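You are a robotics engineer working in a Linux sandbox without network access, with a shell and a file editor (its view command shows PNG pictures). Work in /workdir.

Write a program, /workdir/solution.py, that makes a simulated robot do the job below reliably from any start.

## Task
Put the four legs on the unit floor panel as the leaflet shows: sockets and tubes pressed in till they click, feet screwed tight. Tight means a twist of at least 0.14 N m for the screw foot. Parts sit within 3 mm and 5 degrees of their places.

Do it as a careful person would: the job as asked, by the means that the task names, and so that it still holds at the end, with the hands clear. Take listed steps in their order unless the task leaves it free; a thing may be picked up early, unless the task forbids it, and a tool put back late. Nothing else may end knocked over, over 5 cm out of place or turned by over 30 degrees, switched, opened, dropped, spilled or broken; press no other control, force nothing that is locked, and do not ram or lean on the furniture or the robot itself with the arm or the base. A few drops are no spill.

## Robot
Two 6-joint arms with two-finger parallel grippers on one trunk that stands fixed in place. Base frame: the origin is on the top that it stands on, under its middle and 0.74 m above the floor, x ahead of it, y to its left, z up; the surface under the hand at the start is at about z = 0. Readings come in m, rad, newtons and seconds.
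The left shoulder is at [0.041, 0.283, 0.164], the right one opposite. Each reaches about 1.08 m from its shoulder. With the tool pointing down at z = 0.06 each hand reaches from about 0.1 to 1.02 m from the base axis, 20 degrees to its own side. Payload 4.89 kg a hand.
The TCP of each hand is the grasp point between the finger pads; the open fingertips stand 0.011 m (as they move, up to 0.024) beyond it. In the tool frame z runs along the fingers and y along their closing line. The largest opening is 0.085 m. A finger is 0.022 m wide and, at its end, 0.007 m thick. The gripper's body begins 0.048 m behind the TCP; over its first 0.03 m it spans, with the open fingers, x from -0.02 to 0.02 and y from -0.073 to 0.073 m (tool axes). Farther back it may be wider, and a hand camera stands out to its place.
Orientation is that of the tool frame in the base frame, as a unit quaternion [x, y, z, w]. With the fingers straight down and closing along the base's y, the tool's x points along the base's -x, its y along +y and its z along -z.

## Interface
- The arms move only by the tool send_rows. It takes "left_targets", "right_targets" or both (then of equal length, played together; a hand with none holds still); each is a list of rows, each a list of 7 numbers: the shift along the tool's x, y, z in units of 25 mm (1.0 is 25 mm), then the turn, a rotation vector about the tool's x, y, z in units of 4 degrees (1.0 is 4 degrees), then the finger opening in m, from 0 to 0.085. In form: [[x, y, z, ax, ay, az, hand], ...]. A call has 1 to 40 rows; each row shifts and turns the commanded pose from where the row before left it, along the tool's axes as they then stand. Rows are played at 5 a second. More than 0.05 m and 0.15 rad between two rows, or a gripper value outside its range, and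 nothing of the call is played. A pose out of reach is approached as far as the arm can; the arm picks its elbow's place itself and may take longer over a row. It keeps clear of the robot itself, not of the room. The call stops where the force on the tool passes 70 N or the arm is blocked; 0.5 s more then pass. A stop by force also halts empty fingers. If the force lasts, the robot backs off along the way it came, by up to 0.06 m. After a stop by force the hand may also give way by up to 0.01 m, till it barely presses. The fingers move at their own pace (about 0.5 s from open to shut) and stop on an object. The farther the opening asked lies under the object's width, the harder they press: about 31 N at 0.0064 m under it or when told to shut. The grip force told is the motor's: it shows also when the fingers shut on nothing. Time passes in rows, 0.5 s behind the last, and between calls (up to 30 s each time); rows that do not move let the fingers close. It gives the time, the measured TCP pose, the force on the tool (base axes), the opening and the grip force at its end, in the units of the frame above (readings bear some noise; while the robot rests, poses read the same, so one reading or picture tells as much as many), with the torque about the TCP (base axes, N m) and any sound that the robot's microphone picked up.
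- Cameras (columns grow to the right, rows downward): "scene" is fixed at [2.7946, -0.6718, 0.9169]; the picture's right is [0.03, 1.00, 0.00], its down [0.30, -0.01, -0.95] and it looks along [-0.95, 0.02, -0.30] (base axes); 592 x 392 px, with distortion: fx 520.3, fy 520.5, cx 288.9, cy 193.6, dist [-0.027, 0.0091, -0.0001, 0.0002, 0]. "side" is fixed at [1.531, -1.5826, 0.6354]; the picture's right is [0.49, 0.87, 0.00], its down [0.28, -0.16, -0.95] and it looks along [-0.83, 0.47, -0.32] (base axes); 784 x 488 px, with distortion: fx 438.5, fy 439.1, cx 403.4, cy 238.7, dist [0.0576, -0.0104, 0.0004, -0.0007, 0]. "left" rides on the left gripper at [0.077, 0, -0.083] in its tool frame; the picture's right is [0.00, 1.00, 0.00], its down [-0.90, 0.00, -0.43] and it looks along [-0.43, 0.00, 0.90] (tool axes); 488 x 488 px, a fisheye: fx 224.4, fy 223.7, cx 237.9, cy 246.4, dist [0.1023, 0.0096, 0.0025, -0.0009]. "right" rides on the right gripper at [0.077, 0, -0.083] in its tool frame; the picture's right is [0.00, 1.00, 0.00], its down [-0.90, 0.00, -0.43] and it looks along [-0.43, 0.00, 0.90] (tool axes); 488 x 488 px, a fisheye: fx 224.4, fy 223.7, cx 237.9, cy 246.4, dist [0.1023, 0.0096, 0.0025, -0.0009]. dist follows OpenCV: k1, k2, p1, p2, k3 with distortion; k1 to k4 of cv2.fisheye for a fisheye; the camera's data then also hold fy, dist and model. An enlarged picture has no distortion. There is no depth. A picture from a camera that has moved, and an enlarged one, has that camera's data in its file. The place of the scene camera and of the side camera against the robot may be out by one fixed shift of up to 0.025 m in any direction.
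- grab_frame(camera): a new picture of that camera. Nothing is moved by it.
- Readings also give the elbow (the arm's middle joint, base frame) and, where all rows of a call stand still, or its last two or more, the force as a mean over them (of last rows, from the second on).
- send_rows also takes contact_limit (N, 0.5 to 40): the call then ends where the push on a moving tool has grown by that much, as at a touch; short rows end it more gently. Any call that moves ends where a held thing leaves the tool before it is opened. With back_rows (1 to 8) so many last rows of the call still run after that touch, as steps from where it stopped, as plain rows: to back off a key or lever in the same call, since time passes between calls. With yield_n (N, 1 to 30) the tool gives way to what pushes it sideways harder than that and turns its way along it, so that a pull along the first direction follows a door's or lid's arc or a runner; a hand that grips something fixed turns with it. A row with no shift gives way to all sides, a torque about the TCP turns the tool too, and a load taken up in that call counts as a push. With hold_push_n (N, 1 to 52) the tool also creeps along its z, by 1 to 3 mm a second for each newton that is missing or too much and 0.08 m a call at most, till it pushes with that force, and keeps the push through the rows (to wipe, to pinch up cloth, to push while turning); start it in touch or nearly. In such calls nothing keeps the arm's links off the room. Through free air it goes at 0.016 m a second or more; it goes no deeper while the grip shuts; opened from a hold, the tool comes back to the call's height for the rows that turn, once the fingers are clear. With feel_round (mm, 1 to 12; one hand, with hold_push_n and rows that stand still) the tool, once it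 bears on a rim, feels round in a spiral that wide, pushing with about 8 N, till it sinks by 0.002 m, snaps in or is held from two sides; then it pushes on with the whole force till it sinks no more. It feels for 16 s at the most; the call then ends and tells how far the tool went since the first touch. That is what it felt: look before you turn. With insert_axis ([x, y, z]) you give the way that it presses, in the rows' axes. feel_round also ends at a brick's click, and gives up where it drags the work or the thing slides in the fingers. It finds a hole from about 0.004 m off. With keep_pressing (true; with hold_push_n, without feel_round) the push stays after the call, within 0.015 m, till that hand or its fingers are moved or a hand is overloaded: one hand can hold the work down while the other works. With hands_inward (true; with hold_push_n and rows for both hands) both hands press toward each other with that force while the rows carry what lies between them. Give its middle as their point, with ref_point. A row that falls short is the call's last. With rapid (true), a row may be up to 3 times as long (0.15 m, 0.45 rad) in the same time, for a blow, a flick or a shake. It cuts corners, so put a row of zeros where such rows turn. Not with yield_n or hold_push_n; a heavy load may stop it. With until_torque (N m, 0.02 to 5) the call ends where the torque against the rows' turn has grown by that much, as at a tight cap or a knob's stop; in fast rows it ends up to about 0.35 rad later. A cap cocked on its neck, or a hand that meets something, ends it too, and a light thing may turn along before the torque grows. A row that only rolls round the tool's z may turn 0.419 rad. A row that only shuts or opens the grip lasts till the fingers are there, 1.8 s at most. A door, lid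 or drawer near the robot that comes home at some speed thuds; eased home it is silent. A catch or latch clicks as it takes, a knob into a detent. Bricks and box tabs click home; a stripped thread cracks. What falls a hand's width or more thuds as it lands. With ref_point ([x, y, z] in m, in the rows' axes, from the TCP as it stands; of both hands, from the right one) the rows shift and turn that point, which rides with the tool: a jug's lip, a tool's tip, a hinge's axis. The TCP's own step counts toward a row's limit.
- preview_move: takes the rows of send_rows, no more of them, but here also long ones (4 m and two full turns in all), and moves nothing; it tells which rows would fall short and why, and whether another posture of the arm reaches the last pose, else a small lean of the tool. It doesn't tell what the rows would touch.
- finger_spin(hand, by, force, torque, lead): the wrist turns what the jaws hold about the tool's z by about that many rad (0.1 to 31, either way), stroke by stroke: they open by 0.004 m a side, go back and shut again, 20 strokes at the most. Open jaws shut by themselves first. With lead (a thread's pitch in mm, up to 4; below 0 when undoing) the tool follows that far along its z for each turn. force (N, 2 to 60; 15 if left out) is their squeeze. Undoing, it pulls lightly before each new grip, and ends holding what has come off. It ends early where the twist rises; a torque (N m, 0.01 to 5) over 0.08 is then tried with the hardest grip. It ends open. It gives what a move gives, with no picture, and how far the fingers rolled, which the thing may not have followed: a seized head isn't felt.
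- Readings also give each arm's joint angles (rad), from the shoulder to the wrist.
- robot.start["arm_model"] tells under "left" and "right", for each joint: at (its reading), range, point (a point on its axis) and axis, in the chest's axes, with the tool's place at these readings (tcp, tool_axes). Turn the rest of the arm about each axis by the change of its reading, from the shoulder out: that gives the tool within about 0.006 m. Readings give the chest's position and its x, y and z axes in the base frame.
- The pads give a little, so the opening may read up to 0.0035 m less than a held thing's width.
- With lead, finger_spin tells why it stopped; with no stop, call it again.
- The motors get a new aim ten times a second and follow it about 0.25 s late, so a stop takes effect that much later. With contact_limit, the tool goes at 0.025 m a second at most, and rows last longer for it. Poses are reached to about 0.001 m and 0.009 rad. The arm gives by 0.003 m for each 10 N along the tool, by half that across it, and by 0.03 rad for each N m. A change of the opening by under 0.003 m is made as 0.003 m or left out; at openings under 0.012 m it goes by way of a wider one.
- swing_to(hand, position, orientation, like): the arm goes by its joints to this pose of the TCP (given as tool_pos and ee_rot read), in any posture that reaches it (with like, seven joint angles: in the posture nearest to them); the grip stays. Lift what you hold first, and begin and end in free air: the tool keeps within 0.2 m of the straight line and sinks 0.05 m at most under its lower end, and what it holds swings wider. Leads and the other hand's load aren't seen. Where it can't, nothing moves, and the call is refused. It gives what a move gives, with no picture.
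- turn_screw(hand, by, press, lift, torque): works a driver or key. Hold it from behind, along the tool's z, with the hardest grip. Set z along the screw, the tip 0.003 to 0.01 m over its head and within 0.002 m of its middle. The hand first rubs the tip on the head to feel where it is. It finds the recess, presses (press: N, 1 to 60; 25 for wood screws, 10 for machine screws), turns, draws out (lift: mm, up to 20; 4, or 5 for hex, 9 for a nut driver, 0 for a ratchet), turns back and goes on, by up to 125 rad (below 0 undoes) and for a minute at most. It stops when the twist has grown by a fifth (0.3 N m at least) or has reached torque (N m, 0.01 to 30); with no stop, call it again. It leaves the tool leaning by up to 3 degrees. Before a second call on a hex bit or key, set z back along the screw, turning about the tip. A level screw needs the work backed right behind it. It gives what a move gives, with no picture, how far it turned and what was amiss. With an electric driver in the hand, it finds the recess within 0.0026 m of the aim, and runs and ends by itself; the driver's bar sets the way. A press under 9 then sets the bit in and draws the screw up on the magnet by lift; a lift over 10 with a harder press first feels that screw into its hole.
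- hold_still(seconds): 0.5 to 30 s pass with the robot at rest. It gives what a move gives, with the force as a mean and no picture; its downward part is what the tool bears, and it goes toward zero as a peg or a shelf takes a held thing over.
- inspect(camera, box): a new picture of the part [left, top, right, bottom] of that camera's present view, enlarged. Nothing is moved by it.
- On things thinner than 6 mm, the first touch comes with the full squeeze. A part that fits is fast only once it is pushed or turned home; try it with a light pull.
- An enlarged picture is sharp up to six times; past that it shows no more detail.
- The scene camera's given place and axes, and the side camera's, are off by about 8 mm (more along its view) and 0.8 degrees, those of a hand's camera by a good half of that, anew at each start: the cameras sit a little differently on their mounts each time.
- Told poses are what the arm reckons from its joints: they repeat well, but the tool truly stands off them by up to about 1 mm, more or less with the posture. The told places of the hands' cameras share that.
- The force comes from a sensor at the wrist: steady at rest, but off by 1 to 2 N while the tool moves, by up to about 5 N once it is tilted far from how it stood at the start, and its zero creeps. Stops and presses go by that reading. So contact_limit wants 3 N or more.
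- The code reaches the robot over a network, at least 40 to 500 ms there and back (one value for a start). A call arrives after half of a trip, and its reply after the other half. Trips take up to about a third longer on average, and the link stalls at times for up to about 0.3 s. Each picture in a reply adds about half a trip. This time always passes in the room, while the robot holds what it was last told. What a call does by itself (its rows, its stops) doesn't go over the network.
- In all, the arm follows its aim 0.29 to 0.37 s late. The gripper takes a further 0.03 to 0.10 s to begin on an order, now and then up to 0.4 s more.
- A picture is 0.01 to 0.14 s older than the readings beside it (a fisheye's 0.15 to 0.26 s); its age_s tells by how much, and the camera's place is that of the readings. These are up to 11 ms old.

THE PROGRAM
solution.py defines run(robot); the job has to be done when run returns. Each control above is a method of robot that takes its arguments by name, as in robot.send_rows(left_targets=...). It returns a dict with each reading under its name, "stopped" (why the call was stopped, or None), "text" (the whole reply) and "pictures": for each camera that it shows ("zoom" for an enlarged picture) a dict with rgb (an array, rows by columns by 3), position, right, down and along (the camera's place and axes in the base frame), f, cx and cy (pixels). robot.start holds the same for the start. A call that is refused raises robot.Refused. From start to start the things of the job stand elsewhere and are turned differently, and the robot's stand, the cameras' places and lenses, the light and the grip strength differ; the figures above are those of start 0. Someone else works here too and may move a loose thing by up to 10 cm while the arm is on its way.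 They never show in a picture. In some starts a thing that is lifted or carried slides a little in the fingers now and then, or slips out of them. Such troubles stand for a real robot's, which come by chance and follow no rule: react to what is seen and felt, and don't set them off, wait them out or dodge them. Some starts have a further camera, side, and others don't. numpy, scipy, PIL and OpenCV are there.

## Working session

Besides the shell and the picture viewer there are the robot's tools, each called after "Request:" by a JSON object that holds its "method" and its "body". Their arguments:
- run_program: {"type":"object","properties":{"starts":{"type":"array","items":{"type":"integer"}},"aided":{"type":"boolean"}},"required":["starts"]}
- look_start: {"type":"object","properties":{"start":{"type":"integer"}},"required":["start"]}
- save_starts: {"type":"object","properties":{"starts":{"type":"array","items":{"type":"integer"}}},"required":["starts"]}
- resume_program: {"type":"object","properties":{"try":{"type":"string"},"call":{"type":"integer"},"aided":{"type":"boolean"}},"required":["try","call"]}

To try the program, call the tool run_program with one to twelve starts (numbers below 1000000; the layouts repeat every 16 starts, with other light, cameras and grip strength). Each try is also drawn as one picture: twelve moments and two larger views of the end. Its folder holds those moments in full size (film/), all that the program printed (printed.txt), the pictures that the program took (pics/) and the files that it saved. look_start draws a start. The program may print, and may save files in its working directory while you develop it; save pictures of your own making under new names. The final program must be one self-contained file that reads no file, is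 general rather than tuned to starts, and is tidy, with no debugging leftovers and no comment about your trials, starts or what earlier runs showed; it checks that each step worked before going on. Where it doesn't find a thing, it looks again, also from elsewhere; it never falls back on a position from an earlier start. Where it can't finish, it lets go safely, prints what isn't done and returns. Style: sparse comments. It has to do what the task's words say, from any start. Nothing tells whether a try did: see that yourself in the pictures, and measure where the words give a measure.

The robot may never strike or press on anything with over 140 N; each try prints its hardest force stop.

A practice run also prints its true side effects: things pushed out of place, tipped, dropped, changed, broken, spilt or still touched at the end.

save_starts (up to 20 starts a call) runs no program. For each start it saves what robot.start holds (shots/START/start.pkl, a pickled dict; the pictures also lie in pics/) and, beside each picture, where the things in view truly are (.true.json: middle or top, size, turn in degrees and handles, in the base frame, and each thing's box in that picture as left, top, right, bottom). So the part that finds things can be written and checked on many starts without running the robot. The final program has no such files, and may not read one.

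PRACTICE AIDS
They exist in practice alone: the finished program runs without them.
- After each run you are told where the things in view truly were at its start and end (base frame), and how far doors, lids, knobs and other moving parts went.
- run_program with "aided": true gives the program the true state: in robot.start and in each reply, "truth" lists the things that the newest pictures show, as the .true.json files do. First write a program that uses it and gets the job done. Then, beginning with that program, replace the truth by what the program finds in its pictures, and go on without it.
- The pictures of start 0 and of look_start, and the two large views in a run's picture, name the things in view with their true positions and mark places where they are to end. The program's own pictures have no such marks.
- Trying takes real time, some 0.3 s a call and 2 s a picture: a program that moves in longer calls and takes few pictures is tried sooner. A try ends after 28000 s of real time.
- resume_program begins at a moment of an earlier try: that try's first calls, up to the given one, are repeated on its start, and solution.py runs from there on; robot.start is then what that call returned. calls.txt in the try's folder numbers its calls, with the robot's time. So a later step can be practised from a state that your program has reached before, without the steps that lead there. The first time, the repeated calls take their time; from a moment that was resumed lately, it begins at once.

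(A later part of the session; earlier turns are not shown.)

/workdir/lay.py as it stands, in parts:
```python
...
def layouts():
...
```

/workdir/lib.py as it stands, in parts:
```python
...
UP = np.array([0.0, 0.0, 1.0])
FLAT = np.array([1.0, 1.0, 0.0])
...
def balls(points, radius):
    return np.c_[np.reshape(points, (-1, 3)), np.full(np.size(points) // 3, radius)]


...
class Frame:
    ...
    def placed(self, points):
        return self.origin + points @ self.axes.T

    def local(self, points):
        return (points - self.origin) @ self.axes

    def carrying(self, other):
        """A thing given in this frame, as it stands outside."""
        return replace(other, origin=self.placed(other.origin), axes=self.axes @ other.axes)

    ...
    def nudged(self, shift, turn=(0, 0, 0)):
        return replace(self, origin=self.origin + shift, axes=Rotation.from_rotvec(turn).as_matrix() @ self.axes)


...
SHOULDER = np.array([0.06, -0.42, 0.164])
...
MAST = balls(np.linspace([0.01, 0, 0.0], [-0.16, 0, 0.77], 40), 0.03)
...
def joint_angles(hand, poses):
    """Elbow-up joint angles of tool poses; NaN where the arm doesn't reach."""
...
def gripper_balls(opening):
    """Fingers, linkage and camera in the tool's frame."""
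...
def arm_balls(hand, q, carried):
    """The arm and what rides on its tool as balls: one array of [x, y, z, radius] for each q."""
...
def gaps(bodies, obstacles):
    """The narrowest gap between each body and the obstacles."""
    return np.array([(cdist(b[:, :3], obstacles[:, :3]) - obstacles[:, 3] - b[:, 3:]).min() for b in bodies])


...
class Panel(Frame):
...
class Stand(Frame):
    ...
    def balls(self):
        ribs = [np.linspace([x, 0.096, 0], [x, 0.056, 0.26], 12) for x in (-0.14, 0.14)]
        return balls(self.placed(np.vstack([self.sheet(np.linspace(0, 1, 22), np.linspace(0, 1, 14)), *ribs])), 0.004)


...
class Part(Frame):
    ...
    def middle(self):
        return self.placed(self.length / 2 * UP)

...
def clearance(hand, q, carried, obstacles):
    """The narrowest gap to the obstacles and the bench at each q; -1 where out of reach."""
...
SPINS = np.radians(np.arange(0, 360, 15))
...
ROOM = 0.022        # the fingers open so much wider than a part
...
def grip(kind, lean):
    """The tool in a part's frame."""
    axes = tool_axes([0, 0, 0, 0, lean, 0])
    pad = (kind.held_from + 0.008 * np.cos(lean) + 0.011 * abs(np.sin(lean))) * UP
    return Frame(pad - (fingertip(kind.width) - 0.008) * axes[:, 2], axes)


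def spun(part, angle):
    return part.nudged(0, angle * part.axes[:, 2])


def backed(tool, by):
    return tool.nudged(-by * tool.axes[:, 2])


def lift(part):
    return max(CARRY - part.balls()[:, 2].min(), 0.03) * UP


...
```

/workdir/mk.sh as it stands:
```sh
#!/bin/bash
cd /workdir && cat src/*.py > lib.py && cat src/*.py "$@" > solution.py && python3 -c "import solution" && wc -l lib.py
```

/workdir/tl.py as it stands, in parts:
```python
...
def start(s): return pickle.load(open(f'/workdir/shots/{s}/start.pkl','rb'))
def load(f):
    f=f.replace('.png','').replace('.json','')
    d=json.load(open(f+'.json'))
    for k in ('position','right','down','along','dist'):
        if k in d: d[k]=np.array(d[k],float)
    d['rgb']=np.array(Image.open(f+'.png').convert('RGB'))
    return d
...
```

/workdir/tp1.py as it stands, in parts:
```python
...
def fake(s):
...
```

```bash
cd /workdir; ls runs | tail -20; cat runs/016_start45/printed.txt | cut -c1-220 | head -150; cat rp.py tp1.py lay.py
```

```text
011_start29
012_start29
013_start0
013_start11
013_start13
013_start2
013_start24
013_start9
014_start13
014_start24
015_start100
015_start103
015_start105
015_start107
015_start110
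015_start111
015_start96
015_start98
016_start17
016_start45
[30 40s] find_stands [(array([ 0.3015, -0.0732]), 140.1), (array([-0.2172,  0.0786]), -134.8)]
[52 78s] calibrate right [ 4.0443 -1.8825 -8.7079 -4.6765 -5.2725 -1.2461] views 7
[74 116s] calibrate left [ 3.0179  1.6782 -1.4945  0.1803  1.8421  3.2455] views 7
[74 116s] find_stands [(array([ 0.3024, -0.0756]), 140.3)]
[74 116s] find_parts missing [0, 0, 0] []
[75 130s] pick socket [ 0.7904 -0.0148  0.032 ] right spin 15 lean -0 hole 0 cost 0.42
[80 142s]    r {'contact_limit': 6} p=[ 0.7908 -0.0139  0.053 ] F=[ 0.7 -1.1 -0.1] Tz=0.0 w=0.0638  
[89 157s]    r {'contact_limit': 5} p=[0.6443 0.1794 0.0493] F=[1.  0.3 0.9] Tz=0.0 w=0.0422 stopped in row 12 (right hand): the forc 
[90 159s]    r {'hold_push_n': 24} p=[0.6446 0.1795 0.0482] F=[-2.3 -1.6 23.2] Tz=0.02 w=0.0422  ['heard: snap']
[92 162s] pick socket [ 0.7281 -0.0828  0.032 ] right spin 15 lean -0 hole 3 cost 0.14
[97 171s]    r {'contact_limit': 6} p=[ 0.7284 -0.0822  0.0524] F=[1.  0.6 0.2] Tz=0.01 w=0.065  
[106 185s]    r {'contact_limit': 5} p=[0.5071 0.0488 0.0575] F=[-0.2 -1.3  1. ] Tz=0.0 w=0.0422 stopped in row 7 (right hand): the force 
[106 185s] >> the socket didn't go in; aiming again
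[112 192s]    r {'contact_limit': 5} p=[0.507  0.0488 0.0574] F=[ 0.2 -1.6 -1.1] Tz=-0.01 w=0.0422 stopped in row 8 (right hand): the force 
[113 211s]    r {'hold_push_n': 8, 'feel_round': 4} p=[0.5072 0.0494 0.0488] F=[-4.3  0.1  9.4] Tz=0.03 w=0.0422  ['the right tool went since the first touch: [0.0, 0.0006, 0.0]']
[114 213s]    r {'hold_push_n': 24} p=[0.507  0.0498 0.0476] F=[-9.4 -3.6 24.2] Tz=0.03 w=0.0422  ['heard: snap']
[116 216s] pick socket [0.7166 0.0529 0.032 ] right spin 30 lean -0 hole 1 cost 0.22
[121 225s]    r {'contact_limit': 6} p=[0.7163 0.0536 0.0533] F=[0.1 0.  1. ] Tz=0.02 w=0.065  
[129 239s]    r {'contact_limit': 5} p=[0.5215 0.3105 0.0496] F=[0.7 0.6 1.7] Tz=0.01 w=0.0399 stopped in row 12 (right hand): the forc 
[130 241s]    r {'hold_push_n': 24} p=[0.5217 0.3109 0.0481] F=[-1.8 -4.8 25. ] Tz=-0.01 w=0.0399  ['heard: snap']
[132 245s] pick socket [ 0.6545 -0.0152  0.032 ] right spin 15 lean -0 hole 2 cost 0.23
[137 254s]    r {'contact_limit': 6} p=[ 0.6547 -0.0141  0.0524] F=[ 0.5 -0.1  0.5] Tz=0.02 w=0.065  
[145 266s]    r {'contact_limit': 5} p=[0.3842 0.1819 0.0583] F=[-0.1 -0.4  0.3] Tz=0.01 w=0.0422 stopped in row 8 (right hand): the force 
[145 266s] >> the socket didn't go in; aiming again
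[151 274s]    r {'contact_limit': 5} p=[0.3849 0.1814 0.0586] F=[ 0.3 -0.3  0.1] Tz=0.02 w=0.0422 stopped in row 8 (right hand): the force 
[152 277s]    r {'hold_push_n': 8, 'feel_round': 4} p=[0.3841 0.1812 0.0488] F=[0.6 0.6 1.4] Tz=0.03 w=0.0422 stopped in row 5 (right hand): it sank a ['the right tool went since the first touch: [-0.0004, 0.0002, -0.009
[153 280s]    r {'hold_push_n': 24} p=[0.3838 0.1813 0.0476] F=[-3.8 -5.6 23.3] Tz=0.04 w=0.0422  ['heard: snap']
[155 283s] pick tube [0.8568 0.0579 0.059 ] left spin 345 lean -0 hole 0 cost 0.42
[162 304s]    l {'contact_limit': 6} p=[0.8578 0.0568 0.0814] F=[-0.3 -0.3  0.5] Tz=0.0 w=0.0543  
[171 319s]    l {'contact_limit': 5} p=[0.6444 0.178  0.1205] F=[ 0.  -0.3  1.2] Tz=0.02 w=0.0315 stopped in row 8 (left hand): the force  
[171 319s] >> the tube didn't go in; aiming again
[177 329s]    l {'contact_limit': 5} p=[0.6458 0.1785 0.0979] F=[ 0.7 -0.4  1.7] Tz=0.0 w=0.0312 stopped in row 18 (left hand): the force 
[178 331s]    l {'hold_push_n': 24} p=[0.6464 0.1785 0.0966] F=[-3.2  2.  23.8] Tz=0.04 w=0.0312  ['heard: snap']
[180 335s] pick tube [0.372  0.5358 0.059 ] left spin 45 lean -0 hole 1 cost 0.15
[186 346s]    l {'contact_limit': 6} p=[0.373  0.5351 0.0831] F=[-0.1 -0.2  0.4] Tz=0.0 w=0.0532  
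[196 364s]    l {'contact_limit': 5} p=[0.522  0.3105 0.1013] F=[-0.2 -0.1  0.8] Tz=0.0 w=0.0319 stopped in row 18 (left hand): the force 
[197 366s]    l {'hold_push_n': 24} p=[0.5221 0.3105 0.1002] F=[-5.9  0.2 23.8] Tz=0.03 w=0.0319  ['heard: snap']
[199 369s] pick tube [0.7831 0.1253 0.059 ] left spin 345 lean -0 hole 3 cost 0.17
[204 378s]    l {'contact_limit': 6} p=[0.7839 0.1238 0.0834] F=[-0.3 -0.1  0.6] Tz=0.0 w=0.0536  
[212 393s]    l {'contact_limit': 5} p=[0.5073 0.0478 0.0997] F=[-0.3  0.1  1.1] Tz=0.0 w=0.0315 stopped in row 18 (left hand): the force 
[213 396s]    l {'hold_push_n': 24} p=[0.5078 0.0479 0.0984] F=[-7.   4.2 23.9] Tz=0.08 w=0.0315  ['heard: snap']
[215 399s] pick tube [0.442  0.4639 0.059 ] left spin 30 lean -0 hole 2 cost 0.17
[221 410s]    l {'contact_limit': 6} p=[0.4429 0.4631 0.0827] F=[-0.6  0.3  0.6] Tz=-0.01 w=0.0532  
[229 424s]    l {'contact_limit': 5} p=[0.3834 0.18   0.0996] F=[-0.1  0.5  0.9] Tz=-0.01 w=0.0308 stopped in row 18 (left hand): the force 
[230 427s]    l {'hold_push_n': 24} p=[0.3836 0.1802 0.0984] F=[-6.4  6.3 23.8] Tz=-0.03 w=0.0308  ['heard: snap']
[232 430s] pick foot [0.3714 0.3958 0.037 ] left spin 15 lean -0 hole 0 cost 0.25
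[237 440s]    l {'contact_limit': 6} p=[0.37   0.3939 0.0683] F=[-0.2  0.4  0.6] Tz=0.01 w=0.0764  
[246 455s]    l {'contact_limit': 5} p=[0.6438 0.1781 0.1776] F=[-2.   3.2  0.3] Tz=0.0 w=0.0536 stopped in row 8 (left hand): the force  
[246 455s] >> the foot didn't go in; aiming again
[252 463s]    l {'contact_limit': 5} p=[0.6443 0.1783 0.1779] F=[-1.2  1.   0.4] Tz=0.0 w=0.0536 stopped in row 8 (left hand): the force  
[253 466s]    l {'hold_push_n': 8, 'feel_round': 4} p=[0.643  0.1791 0.1595] F=[-0.3  0.3  1.2] Tz=0.0 w=0.0536 stopped in row 5 (left hand): it sank an ['the left tool went since the first touch: [-0.0007, 0.0005, -0.01
[255 469s] screw hole 0
[260 479s]    l {'contact_limit': 6} p=[0.6451 0.1767 0.1587] F=[-0.5  0.2  0.1] Tz=0.02 w=0.076  
[266 497s]    l {'hold_push_n': 4, 'until_torque': 0.08} p=[0.6469 0.1765 0.1563] F=[5.  1.7 2.9] Tz=0.01 w=0.054  
[276 519s]    l {'hold_push_n': 4, 'until_torque': 0.08} p=[0.6454 0.1756 0.151 ] F=[-0.2 -2.1  2. ] Tz=0.02 w=0.0536  
[286 541s]    l {'hold_push_n': 4, 'until_torque': 0.08} p=[0.6454 0.1761 0.1473] F=[-0.2 -2.2  4.5] Tz=0.02 w=0.0528  
[296 562s]    l {'hold_push_n': 4, 'until_torque': 0.08} p=[0.6468 0.1759 0.1441] F=[-0.1  0.4  0.1] Tz=-0.13 w=0.0536 stopped in row 24 (left hand): the torqu 
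[299 565s]    l {'hold_push_n': 4, 'until_torque': 0.08} p=[0.6468 0.1759 0.1441] F=[-0.5  1.1  0.8] Tz=-0.14 w=0.0536 stopped in row 3 (left hand): the torque 
[302 568s]    l {'hold_push_n': 4, 'until_torque': 0.08} p=[0.6468 0.1759 0.1441] F=[-0.6  0.6  1. ] Tz=-0.14 w=0.0536 stopped in row 2 (left hand): the torque 
[305 571s]    l {'hold_push_n': 4, 'until_torque': 0.08} p=[0.6468 0.1759 0.1441] F=[-0.4  0.7  0.5] Tz=-0.17 w=0.0536 stopped in row 2 (left hand): the torque 
[308 574s]    l {'hold_push_n': 4, 'until_torque': 0.08} p=[0.6468 0.1758 0.1441] F=[-0.2  0.5  0.3] Tz=-0.18 w=0.0536 stopped in row 2 (left hand): the torque 
[311 576s]    l {'hold_push_n': 4, 'until_torque': 0.08} p=[0.6468 0.1758 0.144 ] F=[-0.7  1.2  0.4] Tz=-0.19 w=0.0536 stopped in row 2 (left hand): the torque 
[314 579s]    l {'hold_push_n': 4, 'until_torque': 0.08} p=[0.6468 0.1758 0.144 ] F=[-0.6  1.1  1. ] Tz=-0.2 w=0.0536 stopped in row 2 (left hand): the torque 
[317 582s]    l {'hold_push_n': 4, 'until_torque': 0.08} p=[0.6468 0.1758 0.144 ] F=[-0.8  0.8  0.4] Tz=-0.25 w=0.0536 stopped in row 2 (left hand): the torque 
[320 585s]    l {'hold_push_n': 4, 'until_torque': 0.08} p=[0.6468 0.1758 0.144 ] F=[-0.8  0.6  0.2] Tz=-0.25 w=0.0536 stopped in row 2 (left hand): the torque 
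[323 588s]    l {'hold_push_n': 4, 'until_torque': 0.08} p=[0.6468 0.1757 0.144 ] F=[0.  0.9 0.7] Tz=-0.24 w=0.0536 stopped in row 2 (left hand): the torque 
[326 591s]    l {'hold_push_n': 4, 'until_torque': 0.08} p=[0.6468 0.1757 0.144 ] F=[-0.3  1.1  0.5] Tz=-0.26 w=0.0536 stopped in row 2 (left hand): the torque 
[329 594s]    l {'hold_push_n': 4, 'until_torque': 0.08} p=[0.6467 0.1757 0.144 ] F=[-0.5  0.5  0.7] Tz=-0.25 w=0.0536 stopped in row 2 (left hand): the torque 
[332 596s]    l {'hold_push_n': 4, 'until_torque': 0.08} p=[0.6467 0.1757 0.1439] F=[-0.2  0.4 -0.1] Tz=-0.27 w=0.0536 stopped in row 2 (left hand): the torque 
[335 599s]    l {'hold_push_n': 4, 'until_torque': 0.08} p=[0.6468 0.1757 0.1439] F=[-0.4  0.4  0.3] Tz=-0.28 w=0.0536 stopped in row 2 (left hand): the torque 
[338 602s]    l {'hold_push_n': 4, 'until_torque': 0.08} p=[0.6469 0.1755 0.1438] F=[0.7 0.3 0. ] Tz=-0.23 w=0.0532 stopped in row 2 (left hand): the torque 
[341 605s]    l {'hold_push_n': 4, 'until_torque': 0.08} p=[0.647  0.1754 0.1438] F=[0.  0.2 0.2] Tz=-0.25 w=0.0528 stopped in row 2 (left hand): the torque 
[344 608s]    l {'hold_push_n': 4, 'until_torque': 0.08} p=[0.6471 0.1753 0.1438] F=[-0.4  0.2  0.7] Tz=-0.25 w=0.0528 stopped in row 2 (left hand): the torque 
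[347 610s]    l {'hold_push_n': 4, 'until_torque': 0.08} p=[0.6471 0.1753 0.1438] F=[-0.4  0.4  0.7] Tz=-0.26 w=0.0528 stopped in row 2 (left hand): the torque 
[350 613s]    l {'hold_push_n': 4, 'until_torque': 0.08} p=[0.6471 0.1752 0.1437] F=[ 0.  -0.2  0.8] Tz=-0.26 w=0.0528 stopped in row 2 (left hand): the torque 
[353 616s]    l {'hold_push_n': 4, 'until_torque': 0.08} p=[0.6471 0.175  0.1437] F=[-0.4  0.   0.5] Tz=-0.27 w=0.0528 stopped in row 2 (left hand): the torque 
[356 619s]    l {'hold_push_n': 4, 'until_torque': 0.08} p=[0.6469 0.1745 0.1435] F=[-0.6 -0.5  0. ] Tz=-0.24 w=0.0532 stopped in row 2 (left hand): the torque 
[359 622s]    l {'hold_push_n': 4, 'until_torque': 0.08} p=[0.6468 0.1742 0.1434] F=[-0.4 -0.3  1.2] Tz=-0.24 w=0.0532 stopped in row 2 (left hand): the torque 
[362 624s]    l {'hold_push_n': 4, 'until_torque': 0.08} p=[0.6468 0.174  0.1434] F=[-0.6 -0.4  0.3] Tz=-0.25 w=0.0532 stopped in row 2 (left hand): the torque 
[365 627s]    l {'hold_push_n': 4, 'until_torque': 0.08} p=[0.6468 0.174  0.1434] F=[-0.3  0.4  0.5] Tz=-0.26 w=0.0532 stopped in row 2 (left hand): the torque 
[368 630s]    l {'hold_push_n': 4, 'until_torque': 0.08} p=[0.6469 0.1739 0.1435] F=[-0.2  0.8  0.1] Tz=-0.26 w=0.0532 stopped in row 2 (left hand): the torque 
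[371 633s]    l {'hold_push_n': 4, 'until_torque': 0.08} p=[0.6469 0.1738 0.1435] F=[-0.2  0.6  0.2] Tz=-0.25 w=0.0532 stopped in row 2 (left hand): the torque 
[374 636s]    l {'hold_push_n': 4, 'until_torque': 0.08} p=[0.6469 0.1736 0.1434] F=[-0.5  0.   0.1] Tz=-0.26 w=0.0532 stopped in row 2 (left hand): the torque 
[377 638s]    l {'hold_push_n': 4, 'until_torque': 0.08} p=[0.6467 0.1735 0.1434] F=[-0.1 -0.7  0.4] Tz=-0.27 w=0.0532 stopped in row 2 (left hand): the torque 
[380 641s]    l {'hold_push_n': 4, 'until_torque': 0.08} p=[0.6468 0.1733 0.1434] F=[0.1 0.2 0.3] Tz=-0.28 w=0.0532 stopped in row 2 (left hand): the torque 
[383 644s]    l {'hold_push_n': 4, 'until_torque': 0.08} p=[0.6468 0.1731 0.1434] F=[0.2 0.  0.2] Tz=-0.25 w=0.0536 stopped in row 2 (left hand): the torque 
[386 647s]    l {'hold_push_n': 4, 'until_torque': 0.08} p=[0.6469 0.1726 0.1436] F=[-0.5 -0.5  0.9] Tz=-0.24 w=0.0536 stopped in row 2 (left hand): the torque 
[389 650s]    l {'hold_push_n': 4, 'until_torque': 0.08} p=[0.6469 0.1723 0.1436] F=[-0.7 -0.9  0.9] Tz=-0.27 w=0.0536 stopped in row 2 (left hand): the torque 
[392 652s]    l {'hold_push_n': 4, 'until_torque': 0.08} p=[0.6469 0.1721 0.1436] F=[-0.6 -0.7  0.7] Tz=-0.26 w=0.0536 stopped in row 2 (left hand): the torque 
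[395 655s]    l {'hold_push_n': 4, 'until_torque': 0.08} p=[0.6468 0.172  0.1437] F=[-0.3  0.2  0.9] Tz=-0.26 w=0.0536 stopped in row 2 (left hand): the torque 
[398 658s]    l {'hold_push_n': 4, 'until_torque': 0.08} p=[0.6467 0.1717 0.1437] F=[-0.6  0.4  0.4] Tz=-0.25 w=0.0536 stopped in row 2 (left hand): the torque 
[401 661s]    l {'hold_push_n': 4, 'until_torque': 0.08} p=[0.6466 0.1715 0.1437] F=[-0.3 -0.4  0.3] Tz=-0.26 w=0.0536 stopped in row 2 (left hand): the torque 
[404 664s]    l {'hold_push_n': 4, 'until_torque': 0.08} p=[0.6468 0.1712 0.1436] F=[ 0.2 -0.5  0.4] Tz=-0.25 w=0.0536 stopped in row 2 (left hand): the torque 
[407 666s]    l {'hold_push_n': 4, 'until_torque': 0.08} p=[0.6468 0.171  0.1436] F=[-0.3 -0.3  0.6] Tz=-0.28 w=0.0536 stopped in row 2 (left hand): the torque 
[410 669s]    l {'hold_push_n': 4, 'until_torque': 0.08} p=[0.6468 0.1709 0.1436] F=[-1.1  0.   1. ] Tz=-0.27 w=0.0536 stopped in row 2 (left hand): the torque 
[413 672s]    l {'hold_push_n': 4, 'until_torque': 0.08} p=[0.6467 0.1707 0.1436] F=[-0.2  0.1  0.3] Tz=-0.26 w=0.0536 stopped in row 2 (left hand): the torque 
[416 675s]    l {'hold_push_n': 4, 'until_torque': 0.08} p=[0.6465 0.1708 0.1436] F=[ 0.  -0.4  0.2] Tz=-0.27 w=0.0536 stopped in row 2 (left hand): the torque 
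[419 678s]    l {'hold_push_n': 4, 'until_torque': 0.08} p=[0.6464 0.1707 0.1436] F=[-0.6  0.2  0.4] Tz=-0.27 w=0.0536 stopped in row 2 (left hand): the torque 
[422 680s]    l {'hold_push_n': 4, 'until_torque': 0.08} p=[0.6462 0.1704 0.1435] F=[-1.1 -1.   1.1] Tz=-0.25 w=0.0536 stopped in row 2 (left hand): the torque 
[425 683s]    l {'hold_push_n': 4, 'until_torque': 0.08} p=[0.6462 0.1703 0.1435] F=[-0.5  0.5  1.2] Tz=-0.26 w=0.0536 stopped in row 2 (left hand): the torque 
[428 686s]    l {'hold_push_n': 4, 'until_torque': 0.08} p=[0.6463 0.1699 0.1434] F=[-0.5  0.   1.2] Tz=-0.27 w=0.054 stopped in row 2 (left hand): the torque 
[431 689s]    l {'hold_push_n': 4, 'until_torque': 0.08} p=[0.6463 0.1698 0.1434] F=[-0.6  0.3  0.7] Tz=-0.26 w=0.054 stopped in row 2 (left hand): the torque 
[434 692s]    l {'hold_push_n': 4, 'until_torque': 0.08} p=[0.6463 0.1698 0.1434] F=[-0.6  0.2  0.8] Tz=-0.25 w=0.054 stopped in row 2 (left hand): the torque 
[437 695s]    l {'hold_push_n': 4, 'until_torque': 0.08} p=[0.6463 0.1697 0.1434] F=[0.  0.  0.7] Tz=-0.26 w=0.054 stopped in row 2 (left hand): the torque 
[440 697s]    l {'hold_push_n': 4, 'until_torque': 0.08} p=[0.6463 0.1696 0.1433] F=[0.4 0.1 0.6] Tz=-0.25 w=0.0536 stopped in row 2 (left hand): the torque 
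[443 700s]    l {'hold_push_n': 4, 'until_torque': 0.08} p=[0.6463 0.1696 0.1432] F=[-0.1  0.4  0.3] Tz=-0.26 w=0.0536 stopped in row 2 (left hand): the torque 
[446 703s]    l {'hold_push_n': 4, 'until_torque': 0.08} p=[0.6463 0.1695 0.1432] F=[-0.4  0.8  0.6] Tz=-0.26 w=0.0536 stopped in row 2 (left hand): the torque 
[449 706s]    l {'hold_push_n': 4, 'until_torque': 0.08} p=[0.6462 0.1695 0.1432] F=[-0.9  0.3  1. ] Tz=-0.24 w=0.0536 stopped in row 2 (left hand): the torque 
[452 709s]    l {'hold_push_n': 4, 'until_torque': 0.08} p=[0.6462 0.1694 0.1432] F=[-0.1  0.4  0.2] Tz=-0.26 w=0.0532 stopped in row 2 (left hand): the torque 
[455 712s]    l {'hold_push_n': 4, 'until_torque': 0.08} p=[0.6462 0.1694 0.1432] F=[-0.3  0.4  0.6] Tz=-0.27 w=0.0532 stopped in row 2 (left hand): the torque 
[458 714s]    l {'hold_push_n': 4, 'until_torque': 0.08} p=[0.6462 0.1694 0.1432] F=[-0.1  0.9  0.1] Tz=-0.25 w=0.0532 stopped in row 2 (left hand): the torque 
[461 717s]    l {'hold_push_n': 4, 'until_torque': 0.08} p=[0.6463 0.1695 0.1431] F=[0.3 1.1 0.3] Tz=-0.26 w=0.0532 stopped in row 2 (left hand): the torque 
[464 720s]    l {'hold_push_n': 4, 'until_torque': 0.08} p=[0.6463 0.1694 0.143 ] F=[-0.2  1.1  0.7] Tz=-0.26 w=0.0528 stopped in row 2 (left hand): the torque 
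[467 723s]    l {'hold_push_n': 4, 'until_torque': 0.08} p=[0.6463 0.1694 0.143 ] F=[0.2 0.8 0.8] Tz=-0.26 w=0.0528 stopped in row 2 (left hand): the torque 
[470 726s]    l {'hold_push_n': 4, 'until_torque': 0.08} p=[0.6462 0.1694 0.143 ] F=[-0.3  0.9  0.6] Tz=-0.28 w=0.0528 stopped in row 2 (left hand): the torque 
[473 729s]    l {'hold_push_n': 4, 'until_torque': 0.08} p=[0.6462 0.1693 0.1429] F=[0.1 0.7 0.5] Tz=-0.26 w=0.0532 stopped in row 2 (left hand): the torque 
[476 731s]    l {'hold_push_n': 4, 'until_torque': 0.08} p=[0.6462 0.1692 0.1428] F=[-0.3  0.9  0.9] Tz=-0.25 w=0.0532 stopped in row 2 (left hand): the torque 
[479 734s]    l {'hold_push_n': 4, 'until_torque': 0.08} p=[0.6462 0.169  0.1428] F=[-0.3  0.   0.6] Tz=-0.28 w=0.0536 stopped in row 2 (left hand): the torque 
[482 737s]    l {'hold_push_n': 4, 'until_torque': 0.08} p=[0.6462 0.169  0.1428] F=[-0.3  0.5  1.2] Tz=-0.27 w=0.0536 stopped in row 2 (left hand): the torque 
[485 740s]    l {'hold_push_n': 4, 'until_torque': 0.08} p=[0.6463 0.1687 0.1428] F=[-0.1  0.4  0.8] Tz=-0.27 w=0.0536 stopped in row 2 (left hand): the torque 
[488 743s]    l {'hold_push_n': 4, 'until_torque': 0.08} p=[0.6463 0.1686 0.1428] F=[ 0.   0.6 -0.1] Tz=-0.27 w=0.0536 stopped in row 2 (left hand): the torque 
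[491 746s]    l {'hold_push_n': 4, 'until_torque': 0.08} p=[0.6463 0.1686 0.1428] F=[0.  1.4 0.8] Tz=-0.27 w=0.0536 stopped in row 2 (left hand): the torque 
[494 748s]    l {'hold_push_n': 4, 'until_torque': 0.08} p=[0.6463 0.1686 0.1427] F=[-0.6  0.6  0.5] Tz=-0.27 w=0.0536 stopped in row 2 (left hand): the torque 
[497 751s]    l {'hold_push_n': 4, 'until_torque': 0.08} p=[0.6463 0.1686 0.1427] F=[0.2 1.  0.5] Tz=-0.26 w=0.0536 stopped in row 2 (left hand): the torque 
[500 754s]    l {'hold_push_n': 4, 'until_torque': 0.08} p=[0.6463 0.1686 0.1426] F=[-0.7  0.8  0.6] Tz=-0.26 w=0.054 stopped in row 2 (left hand): the torque 
[503 757s]    l {'hold_push_n': 4, 'until_torque': 0.08} p=[0.6463 0.1686 0.1426] F=[0.1 1.1 0.6] Tz=-0.26 w=0.054 stopped in row 2 (left hand): the torque 
[506 760s]    l {'hold_push_n': 4, 'until_torque': 0.08} p=[0.6462 0.1685 0.1425] F=[0.  0.1 1.2] Tz=-0.27 w=0.054 stopped in row 2 (left hand): the torque 
[509 762s]    l {'hold_push_n': 4, 'until_torque': 0.08} p=[0.6462 0.1685 0.1425] F=[0.  0.4 0.5] Tz=-0.28 w=0.0536 stopped in row 2 (left hand): the torque 
[512 765s]    l {'hold_push_n': 4, 'until_torque': 0.08} p=[0.6462 0.1685 0.1425] F=[0.  0.9 0.3] Tz=-0.27 w=0.0536 stopped in row 2 (left hand): the torque 
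[515 768s]    l {'hold_push_n': 4, 'until_torque': 0.08} p=[0.6462 0.1685 0.1424] F=[-0.1  0.9  0.7] Tz=-0.26 w=0.0536 stopped in row 2 (left hand): the torque 
[518 771s]    l {'hold_push_n': 4, 'until_torque': 0.08} p=[0.6462 0.1685 0.1424] F=[0.  1.1 0.5] Tz=-0.26 w=0.0536 stopped in row 2 (left hand): the torque 
[521 774s]    l {'hold_push_n': 4, 'until_torque': 0.08} p=[0.6462 0.1685 0.1424] F=[-0.1  1.   0.2] Tz=-0.27 w=0.0536 stopped in row 2 (left hand): the torque 
[524 776s]    l {'hold_push_n': 4, 'until_torque': 0.08} p=[0.6461 0.1685 0.1423] F=[0.1 1.5 0.7] Tz=-0.25 w=0.0532 stopped in row 2 (left hand): the torque 
[527 779s]    l {'hold_push_n': 4, 'until_torque': 0.08} p=[0.6461 0.1685 0.1423] F=[-0.1  0.8  0.6] Tz=-0.26 w=0.0532 stopped in row 2 (left hand): the torque 
[530 782s]    l {'hold_push_n': 4, 'until_torque': 0.08} p=[0.6461 0.1685 0.1423] F=[-0.1  0.8  0.6] Tz=-0.26 w=0.0528 stopped in row 2 (left hand): the torque 
[533 785s]    l {'hold_push_n': 4, 'until_torque': 0.08} p=[0.6461 0.1685 0.1423] F=[0.6 0.8 0.3] Tz=-0.27 w=0.0528 stopped in row 2 (left hand): the torque 
[536 788s]    l {'hold_push_n': 4, 'until_torque': 0.08} p=[0.6461 0.1685 0.1423] F=[0.3 0.8 1.2] Tz=-0.26 w=0.0528 stopped in row 2 (left hand): the torque 
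[539 791s]    l {'hold_push_n': 4, 'until_torque': 0.08} p=[0.646  0.1687 0.1422] F=[0.  1.2 0.9] Tz=-0.24 w=0.0532 stopped in row 2 (left hand): the torque 
[542 794s]    l {'hold_push_n': 4, 'until_torque': 0.08} p=[0.646  0.1687 0.1422] F=[0.2 1.1 0.4] Tz=-0.26 w=0.0532 stopped in row 2 (left hand): the torque 
[545 796s]    l {'hold_push_n': 4, 'until_torque': 0.08} p=[0.646  0.1687 0.1421] F=[0.1 0.8 0.6] Tz=-0.26 w=0.0532 stopped in row 2 (left hand): the torque 
[548 799s]    l {'hold_push_n': 4, 'until_torque': 0.08} p=[0.6461 0.1687 0.1421] F=[0.  0.9 0.6] Tz=-0.27 w=0.0532 stopped in row 2 (left hand): the torque 
[551 802s]    l {'hold_push_n': 4, 'until_torque': 0.08} p=[0.6461 0.1687 0.1421] F=[0.3 0.8 0.2] Tz=-0.28 w=0.0536 stopped in row 2 (left hand): the torque 
[554 805s]    l {'hold_push_n': 4, 'until_torque': 0.08} p=[0.6461 0.1687 0.1421] F=[-0.4  1.   0.9] Tz=-0.26 w=0.0536 stopped in row 2 (left hand): the torque 
[557 808s]    l {'hold_push_n': 4, 'until_torque': 0.08} p=[0.6461 0.1687 0.1421] F=[0.2 1.4 0.4] Tz=-0.26 w=0.0536 stopped in row 2 (left hand): the torque 
[560 810s]    l {'hold_push_n': 4, 'until_torque': 0.08} p=[0.6462 0.1689 0.1419] F=[0.2 0.6 0.7] Tz=-0.25 w=0.0536 stopped in row 2 (left hand): the torque 
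[563 813s]    l {'hold_push_n': 4, 'until_torque': 0.08} p=[0.6462 0.1689 0.1419] F=[0.1 1.4 0.3] Tz=-0.26 w=0.0536 stopped in row 2 (left hand): the torque 
[566 816s]    l {'hold_push_n': 4, 'until_torque': 0.08} p=[0.6462 0.1689 0.1419] F=[0.6 0.5 0.5] Tz=-0.27 w=0.0536 stopped in row 2 (left hand): the torque 
[569 819s]    l {'hold_push_n': 4, 'until_torque': 0.08} p=[0.6463 0.1691 0.1418] F=[0.  1.6 0.5] Tz=-0.26 w=0.054 stopped in row 2 (left hand): the torque 
[572 822s]    l {'hold_push_n': 4, 'until_torque': 0.08} p=[0.6463 0.1691 0.1418] F=[0.1 1.2 0.9] Tz=-0.27 w=0.0536 stopped in row 2 (left hand): the torque 
[575 825s]    l {'hold_push_n': 4, 'until_torque': 0.08} p=[0.6464 0.1691 0.1417] F=[0.4 0.9 0.7] Tz=-0.26 w=0.0536 stopped in row 2 (left hand): the torque 
# replay saved looks offline
import pickle,glob,re,os,numpy as np,builtins
from lib import *
np.set_printoptions(suppress=True,precision=2,linewidth=200)
from tl import load
from ds import draw,save
print=builtins.print
KN={k.name:k for k in KINDS}
def states(run): return sorted(glob.glob(f'/workdir/runs/{run}/state_*.pkl'))
def restore(f):
    s=pickle.load(open(f,'rb'));J=Job.__new__(Job)
    J.panel=s['panel'] and Panel(*s['panel']);J.stands=[Stand(*x) for x in s['stands']]
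    J.loose=[Part(o,a,KN[k],su,fa) for o,a,k,su,fa in s['loose']];J.legs=[list(KINDS[:n]) for n in s['legs']];J.arms=[];J.tight=s['tight']
    for h,d in zip(('left','right'),s['arms']):
        a=Arm.__new__(Arm);a.hand=h;a.mount=d['mount'];a.held=d['held'] and Part(d['held'][0],d['held'][1],KN[d['held'][2]]);a.opening=d['opening'];a.joints=d['joints'];a.width=d['width'];a.tool=Frame(*d['tool']);a.parked=a.balls();a.clicks=0;J.arms.append(a)
    for k,v in s['extra'].items(): setattr(J,k,v)
    arm=J.arms[s['hand']=='right'];J.working=arm
    d=os.path.dirname(f);pf=sorted([p for p in glob.glob(d+'/pics/*_left.png')+glob.glob(d+'/pics/*_right.png') if '/000_' not in p],key=lambda p:int(os.path.basename(p).split('_')[0]))
    pic=load(pf[sorted(glob.glob(d+'/state_*.pkl')).index(f)])
    class R:
        def grab_frame(self,camera): return {'pictures':{camera:pic}}
    J.robot=R();w=Arm.wait;Arm.wait=lambda *a,**k:None
    v=J.look(arm)
    Arm.wait=w
    return J,arm,v,s
def each(run,caller):
    for f in states(run):
        if pickle.load(open(f,'rb'))['caller'] in caller: yield restore(f)
def true(s,name,near):
    c=[t for t in s['truth'] or [] if name in t['name']]
    return min(c,key=lambda t:np.linalg.norm(np.array(t['centre'])-near)) if c else None
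import numpy as np,time,sys
from lib import *
from lay import layouts
def fake(s):
    L=layouts()[s]
    J=Job.__new__(Job);J.legs=[[],[],[],[]];J.arms=[]
    for h,pk in(('left',0),('right',1)):
        a=Arm.__new__(Arm);a.hand=h;a.held=None;a.opening=a.width=0.085;J.arms.append(a)
    mk=lambda cls,u:level(cls,np.radians(u['yaw'])).nudged(np.array(u['centre'])*FLAT)
    J.panel=[mk(Panel,u) for u in L if u['name']=='unit floor panel'][0]
    J.stands=[mk(Stand,u) for u in L if u['name']=='unit floor leaflet']+([level(Stand,np.pi).nudged(np.array([.146,.168,0]))] if s==11 else [])
    J.loose=[upright(k,np.array(u['centre']),k.stored) for u in L for k in KINDS if k.name in u['name']]
    for a in J.arms:
        for p in PARKS*MIRROR[a.hand]:
            q=joint_angles(a.hand,np.r_[p,0,0,0])
            if clearance(a.hand,q,gripper_balls(.085),J.obstacles(a))[0]>0.004: break
        a.joints=q[0];a.parked=a.balls();a.tool=Frame(p,tool_axes(np.zeros(6)))
    return J
if __name__=='__main__':
  for s in map(int,sys.argv[1:]) if sys.argv[1:] else range(16):
    J=fake(s);t=time.time();out=[]
    n=len(J.loose)
    for k in KINDS:
        for p in J.plans(k,LEANS):
            out.append(f"{p.arm.hand[0]}{np.degrees(p.lean):+.0f}" if p.arm else 'XXX')
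        J.loose=[p for p in J.loose if p.kind is not k]
        for l in J.legs: l.append(k)
        out.append('|')
    sys.stdout.write(f"{s} n={n} {' '.join(out)} {time.time()-t:.1f}\n")
import json,glob,re,numpy as np
from t4 import T_all
import pickle,os
def layouts():
    if os.path.exists('/workdir/lay.pkl'): return pickle.load(open('/workdir/lay.pkl','rb'))
    L={s:T_all(s) for s in range(16)}
    for f in glob.glob('/workdir/runs/01[345]_*/pics/*.true.json'):
        s=int(re.search(r'start(\d+)',f).group(1))%16
        for t in json.load(open(f))['things']:
            if 'yaw' in t and not any(t['name']==u['name'] and np.linalg.norm(np.subtract(t['centre'],u['centre']))<.02 for u in L[s]): L[s].append(t)
    pickle.dump(L,open('/workdir/lay.pkl','wb'));return L
```

View /workdir/start0/pics/000_scene.png

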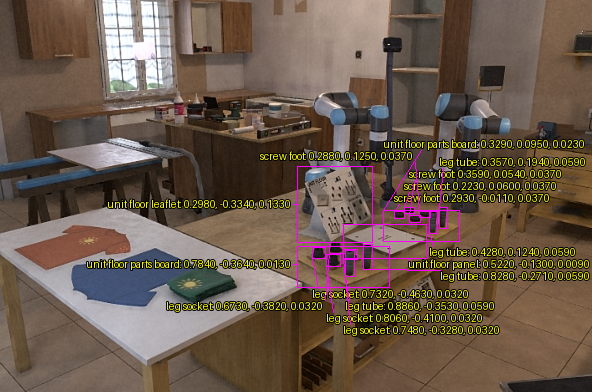

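```bash
cd /workdir; ./mk.sh dbg.py; cat > tp2.py <<'E'
from tp1 import *
import builtins
print=builtins.print
np.set_printoptions(suppress=True,precision=3,linewidth=200)
for s in (0,2,14):
    J=fake(s)
    print('layout',s,'leaflet',J.stands[0].origin[:2],np.degrees(np.arctan2(*J.stands[0].axes[1::-1,0])),'panel',J.panel.origin[:2])
    for p in J.loose:
        if p.middle[0]<0.55: continue
        res=[]
        for a in J.arms:
            best=(-9,)
            for lean in np.radians([0,15,-15,25,-25,35,-35,45,-45,55,-55]):
                tools=[spun(p,sp).carrying(grip(p.kind,lean)) for sp in SPINS]
                ch=[[t,backed(t,.04),t.nudged(lift(p))] for t in tools]
                q=joint_angles(a.hand,[t.pose for c in ch for t in c])
                room=clearance(a.hand,q,gripper_balls(p.kind.width+ROOM),np.vstack([MAST,J.stands[0].balls()])).reshape(len(ch),-1).min(1)
                if room.max()>best[0]: best=(round(room.max(),3),round(np.degrees(lean)),round(np.degrees(SPINS[room.argmax()])))
            res.append(best)
        print('  ',p.kind.name,p.middle[:2],res)
E
python3 tp2.py
```

```text
1132 lib.py
layout 0 leaflet [ 0.298 -0.334] 142.0 panel [ 0.522 -0.13 ]
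   socket [ 0.732 -0.463] [(np.float64(-1.0), 0, 0), (np.float64(-0.043), -35, 90)]
   tube [ 0.886 -0.353] [(np.float64(-1.0), 0, 0), (np.float64(-0.042), 35, 270)]
   socket [ 0.673 -0.382] [(np.float64(0.047), 25, 315), (np.float64(-0.037), -35, 120)]
   socket [ 0.806 -0.41 ] [(np.float64(-1.0), 0, 0), (np.float64(-0.043), -35, 135)]
   tube [ 0.828 -0.271] [(np.float64(0.075), -35, 120), (np.float64(-0.042), -45, 195)]
   socket [ 0.748 -0.328] [(np.float64(0.047), -35, 120), (np.float64(-0.04), 25, 315)]
layout 2 leaflet [ 0.332 -0.453] 133.0 panel [ 0.502 -0.163]
   socket [ 0.731 -0.441] [(np.float64(-1.0), 0, 0), (np.float64(0.003), -55, 105)]
   tube [ 0.871 -0.313] [(np.float64(-1.0), 0, 0), (np.float64(0.011), -55, 120)]
   socket [ 0.664 -0.367] [(np.float64(0.047), 25, 315), (np.float64(0.021), -55, 105)]
   socket [ 0.799 -0.379] [(np.float64(-1.0), 0, 0), (np.float64(0.008), -55, 105)]
   tube [ 0.804 -0.239] [(np.float64(0.075), -35, 165), (np.float64(0.029), -55, 120)]
   socket [ 0.732 -0.305] [(np.float64(0.047), 25, 315), (np.float64(0.025), -55, 105)]
layout 14 leaflet [ 0.286 -0.357] 121.0 panel [ 0.55  -0.099]
   socket [ 0.731 -0.444] [(np.float64(-1.0), 0, 0), (np.float64(-0.022), 25, 330)]
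   tube [ 0.869 -0.313] [(np.float64(-1.0), 0, 0), (np.float64(-0.035), 35, 330)]
   socket [ 0.662 -0.371] [(np.float64(0.047), 25, 315), (np.float64(-0.003), -25, 135)]
   socket [ 0.798 -0.38 ] [(np.float64(-1.0), 0, 0), (np.float64(-0.031), 25, 345)]
   tube [ 0.799 -0.24 ] [(np.float64(0.075), -35, 165), (np.float64(-0.017), -35, 165)]
   socket [ 0.729 -0.308] [(np.float64(0.047), 25, 315), (np.float64(-0.011), 35, 315)]
```

```bash
cd /workdir; python3 - <<'E'
import pickle
s=pickle.load(open('shots/0/start.pkl','rb'))
m=s['arm_model']['right']
for k,v in m.items():
    if isinstance(v,list) and isinstance(v[0],dict):
        for j in v: print(j)
    else: print(k,v)
E
```

```text
at [0.20071, 0.03264, 0.0, 1.5612, 1.59418, 1.57045, 0.20124]
range [[-2.96706, 2.96706], [-1.65806, 1.95477], [0.0, 0.0], [0.03491, 2.86234], [-1.15192, 4.76475], [-2.96706, 2.96706], [-3.05433, 3.05433]]
point [[0.06, -0.42, 0.0], [0.0325, -0.2848, 0.0], [0.0325, -0.2848, 0.0], [0.0722, -0.4104, 0.4248], [0.4562, -0.3322, 0.4158], [0.4309, -0.2078, 0.4158], [0.5289, -0.1878, 0.3158]]
axis [[0.0, 0.0, 1.0], [-0.1994, 0.9799, 0.0], [0.0, 0.0, 0.0], [-0.1994, 0.9799, 0.0], [0.1994, -0.9799, 0.0], [-0.9799, -0.1994, -0.0003], [0.0002, 0.0005, -1.0]]
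slides [False, False, False, False, False, False, False]
tcp [0.5289, -0.1877, 0.1738]
tool_axes [[-1.0, 0.0005, -0.0002], [0.0005, 1.0, 0.0005], [0.0002, 0.0005, -1.0]]
```

```bash
cd /workdir; cat > tp3.py <<'E'
from tp1 import *
import builtins
print=builtins.print
np.set_printoptions(suppress=True,precision=3,linewidth=200)
for s in (0,2,14):
    J=fake(s);st=J.stands[0];a=J.arms[1]
    print('layout',s,[(u['name'][-11:],np.round(u['centre'],3).tolist(),u.get('size'),u['yaw']) for u in layouts()[s] if 'board' in u['name'] or 'leaflet' in u['name']])
    print(' panel in stand frame',st.local(J.panel.placed(Panel.square*Panel.half))[:,:2].tolist())
    print(' pedestal',st.local(SHOULDER*FLAT), 'parts',[st.local(p.middle)[:2].round(2).tolist() for p in J.loose if p.middle[0]>.55])
    far=[p for p in J.loose if p.middle[0]>.55 and np.linalg.norm((p.middle-SHOULDER*[1,-1,1])[:2])>1.07]
    bodies=[]
    for p in far:
        ch=[[t,t.nudged(lift(p))] for lean in np.radians([0,-15,-25,-35]) for t in [spun(p,sp).carrying(grip(p.kind,lean)) for sp in SPINS[::2]]]
        q=joint_angles(a.hand,[t.pose for c in ch for t in c]).reshape(-1,2,6);q=q[~np.isnan(q).any((1,2))]
        bodies.append(arm_balls('right',q.reshape(-1,6),gripper_balls(.06))[:,:57].reshape(len(q),-1,4))
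    for yaw in (0,-10,-20,10):
      print(' yaw',yaw)
      for dv in (0.04,0,-0.03,-0.06):
        row=[]
        for du in (0,-.05,-.1,-.15,-.2,-.25):
            n=st.nudged(st.axes@[du,dv,0],np.radians(yaw)*UP);b=n.balls();b=b[b[:,2]>.15]
            row.append(min(gaps(B,b).max() for B in bodies))
        print('   dv',dv,np.array(row))
E
python3 tp3.py
```

```text
layout 0 [('oor leaflet', [0.298, -0.334, 0.133], [0.42, 0.193, 0.265], 142.0), ('parts board', [0.329, 0.095, 0.023], [0.25, 0.3, 0.045], 135.0), ('parts board', [0.784, -0.364, 0.013], [0.25, 0.3, 0.025], 126.0)]
 panel in stand frame [[0.10941547937266465, -0.1909697242473908], [-0.14781821773063739, -0.13158264590061047], [-0.21125441505560738, -0.4063550041700467], [0.04597928204769473, -0.4657420825168271]]
 pedestal [0.135 0.214 0.   ] parts [[-0.42, -0.17], [-0.48, -0.35], [-0.33, -0.19], [-0.45, -0.25], [-0.38, -0.38], [-0.35, -0.28]]
 yaw 0
   dv 0.04 [-0.042 -0.042 -0.004  0.037  0.078  0.119]
   dv 0 [-0.043 -0.043 -0.021  0.021  0.061  0.088]
   dv -0.03 [-0.034 -0.032 -0.03   0.008  0.049  0.078]
   dv -0.06 [-0.006 -0.006 -0.006  0.012  0.045  0.068]
 yaw -10
   dv 0.04 [-0.044 -0.043 -0.026  0.016  0.057  0.098]
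   dv 0 [-0.041 -0.035 -0.027  0.003  0.043  0.083]
   dv -0.03 [-0.017 -0.011 -0.004  0.01   0.044  0.077]
   dv -0.06 [0.007 0.015 0.021 0.027 0.051 0.072]
 yaw -20
   dv 0.04 [-0.042 -0.04  -0.031  0.003  0.043  0.084]
   dv 0 [-0.028 -0.016 -0.003  0.015  0.046  0.083]
   dv -0.03 [-0.007  0.007  0.02   0.035  0.054  0.082]
   dv -0.06 [0.016 0.029 0.044 0.056 0.068 0.075]
 yaw 10
   dv 0.04 [-0.047 -0.02   0.021  0.063  0.097  0.131]
   dv 0 [-0.045 -0.035  0.004  0.045  0.072  0.103]
   dv -0.03 [-0.043 -0.042 -0.009  0.03   0.058  0.078]
   dv -0.06 [-0.023 -0.03  -0.02   0.013  0.045  0.053]
layout 2 [('oor leaflet', [0.332, -0.453, 0.133], [0.42, 0.193, 0.265], 133.0), ('parts board', [0.329, 0.095, 0.023], [0.25, 0.3, 0.045], 135.0), ('parts board', [0.771, -0.337, 0.013], [0.25, 0.3, 0.025], 132.0)]
 panel in stand frame [[0.19012090084781316, -0.15336426606931194], [-0.06603717088904995, -0.21723164650762417], [0.002184803670056303, -0.4908550413174551], [0.2583428754069194, -0.4269876608791429]]
 pedestal [0.21  0.176 0.   ] parts [[-0.26, -0.3], [-0.27, -0.49], [-0.16, -0.3], [-0.26, -0.39], [-0.17, -0.49], [-0.16, -0.39]]
 yaw 0
   dv 0.04 [0.013 0.056 0.096 0.138 0.183 0.193]
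   dv 0 [-0.004  0.04   0.083  0.128  0.164  0.168]
   dv -0.03 [-0.015  0.031  0.077  0.12   0.146  0.154]
   dv -0.06 [-0.017  0.027  0.072  0.114  0.136  0.136]
 yaw -10
   dv 0.04 [-0.007  0.035  0.078  0.124  0.168  0.171]
   dv 0 [-0.021  0.024  0.07   0.113  0.145  0.151]
   dv -0.03 [-0.022  0.019  0.064  0.108  0.132  0.135]
   dv -0.06 [-0.007  0.022  0.062  0.104  0.124  0.119]
 yaw -20
   dv 0.04 [-0.021  0.024  0.07   0.115  0.15   0.152]
   dv 0 [-0.019  0.019  0.063  0.107  0.133  0.133]
   dv -0.03 [-0.002  0.025  0.063  0.104  0.125  0.119]
   dv -0.06 [0.02  0.036 0.068 0.102 0.113 0.106]
 yaw 10
   dv 0.04 [0.008 0.042 0.084 0.13  0.178 0.221]
   dv 0 [0.019 0.063 0.104 0.146 0.182 0.189]
   dv -0.03 [0.008 0.052 0.097 0.141 0.165 0.172]
   dv -0.06 [-0.002  0.043  0.087  0.127  0.148  0.154]
layout 14 [('oor leaflet', [0.286, -0.357, 0.133], [0.42, 0.193, 0.265], 121.0), ('parts board', [0.769, -0.339, 0.013], [0.25, 0.3, 0.025], 134.0), ('parts board', [0.325, 0.104, 0.023], [0.25, 0.3, 0.045], 138.0)]
 panel in stand frame [[0.20438785222558123, -0.20720398023852477], [-0.058607548070639566, -0.23021309632390646], [-0.034029628615799994, -0.5111400011857786], [0.2289657716804208, -0.488130885100397]]
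 pedestal [0.062 0.226 0.   ] parts [[-0.3, -0.34], [-0.26, -0.52], [-0.21, -0.32], [-0.28, -0.43], [-0.16, -0.5], [-0.19, -0.4]]
 yaw 0
   dv 0.04 [-0.044 -0.042 -0.026  0.019  0.066  0.113]
   dv 0 [-0.035 -0.036 -0.026  0.018  0.063  0.109]
   dv -0.03 [-0.017 -0.016 -0.012  0.02   0.065  0.108]
   dv -0.06 [0.007 0.007 0.007 0.03  0.067 0.11 ]
 yaw -10
   dv 0.04 [-0.041 -0.04  -0.03   0.012  0.057  0.103]
   dv 0 [-0.022 -0.016 -0.008  0.017  0.059  0.105]
   dv -0.03 [-0.001  0.005  0.012  0.029  0.064  0.105]
   dv -0.06 [0.022 0.027 0.033 0.045 0.073 0.108]
 yaw -20
   dv 0.04 [-0.032 -0.023 -0.01   0.016  0.059  0.105]
   dv 0 [-0.007  0.003  0.016  0.033  0.067  0.106]
   dv -0.03 [0.011 0.024 0.036 0.051 0.077 0.113]
   dv -0.06 [0.032 0.045 0.057 0.069 0.091 0.111]
 yaw 10
   dv 0.04 [-0.043 -0.042 -0.006  0.04   0.084  0.119]
   dv 0 [-0.044 -0.043 -0.017  0.03   0.077  0.124]
   dv -0.03 [-0.032 -0.039 -0.014  0.029  0.075  0.12 ]
   dv -0.06 [-0.009 -0.016 -0.008  0.031  0.077  0.119]
```

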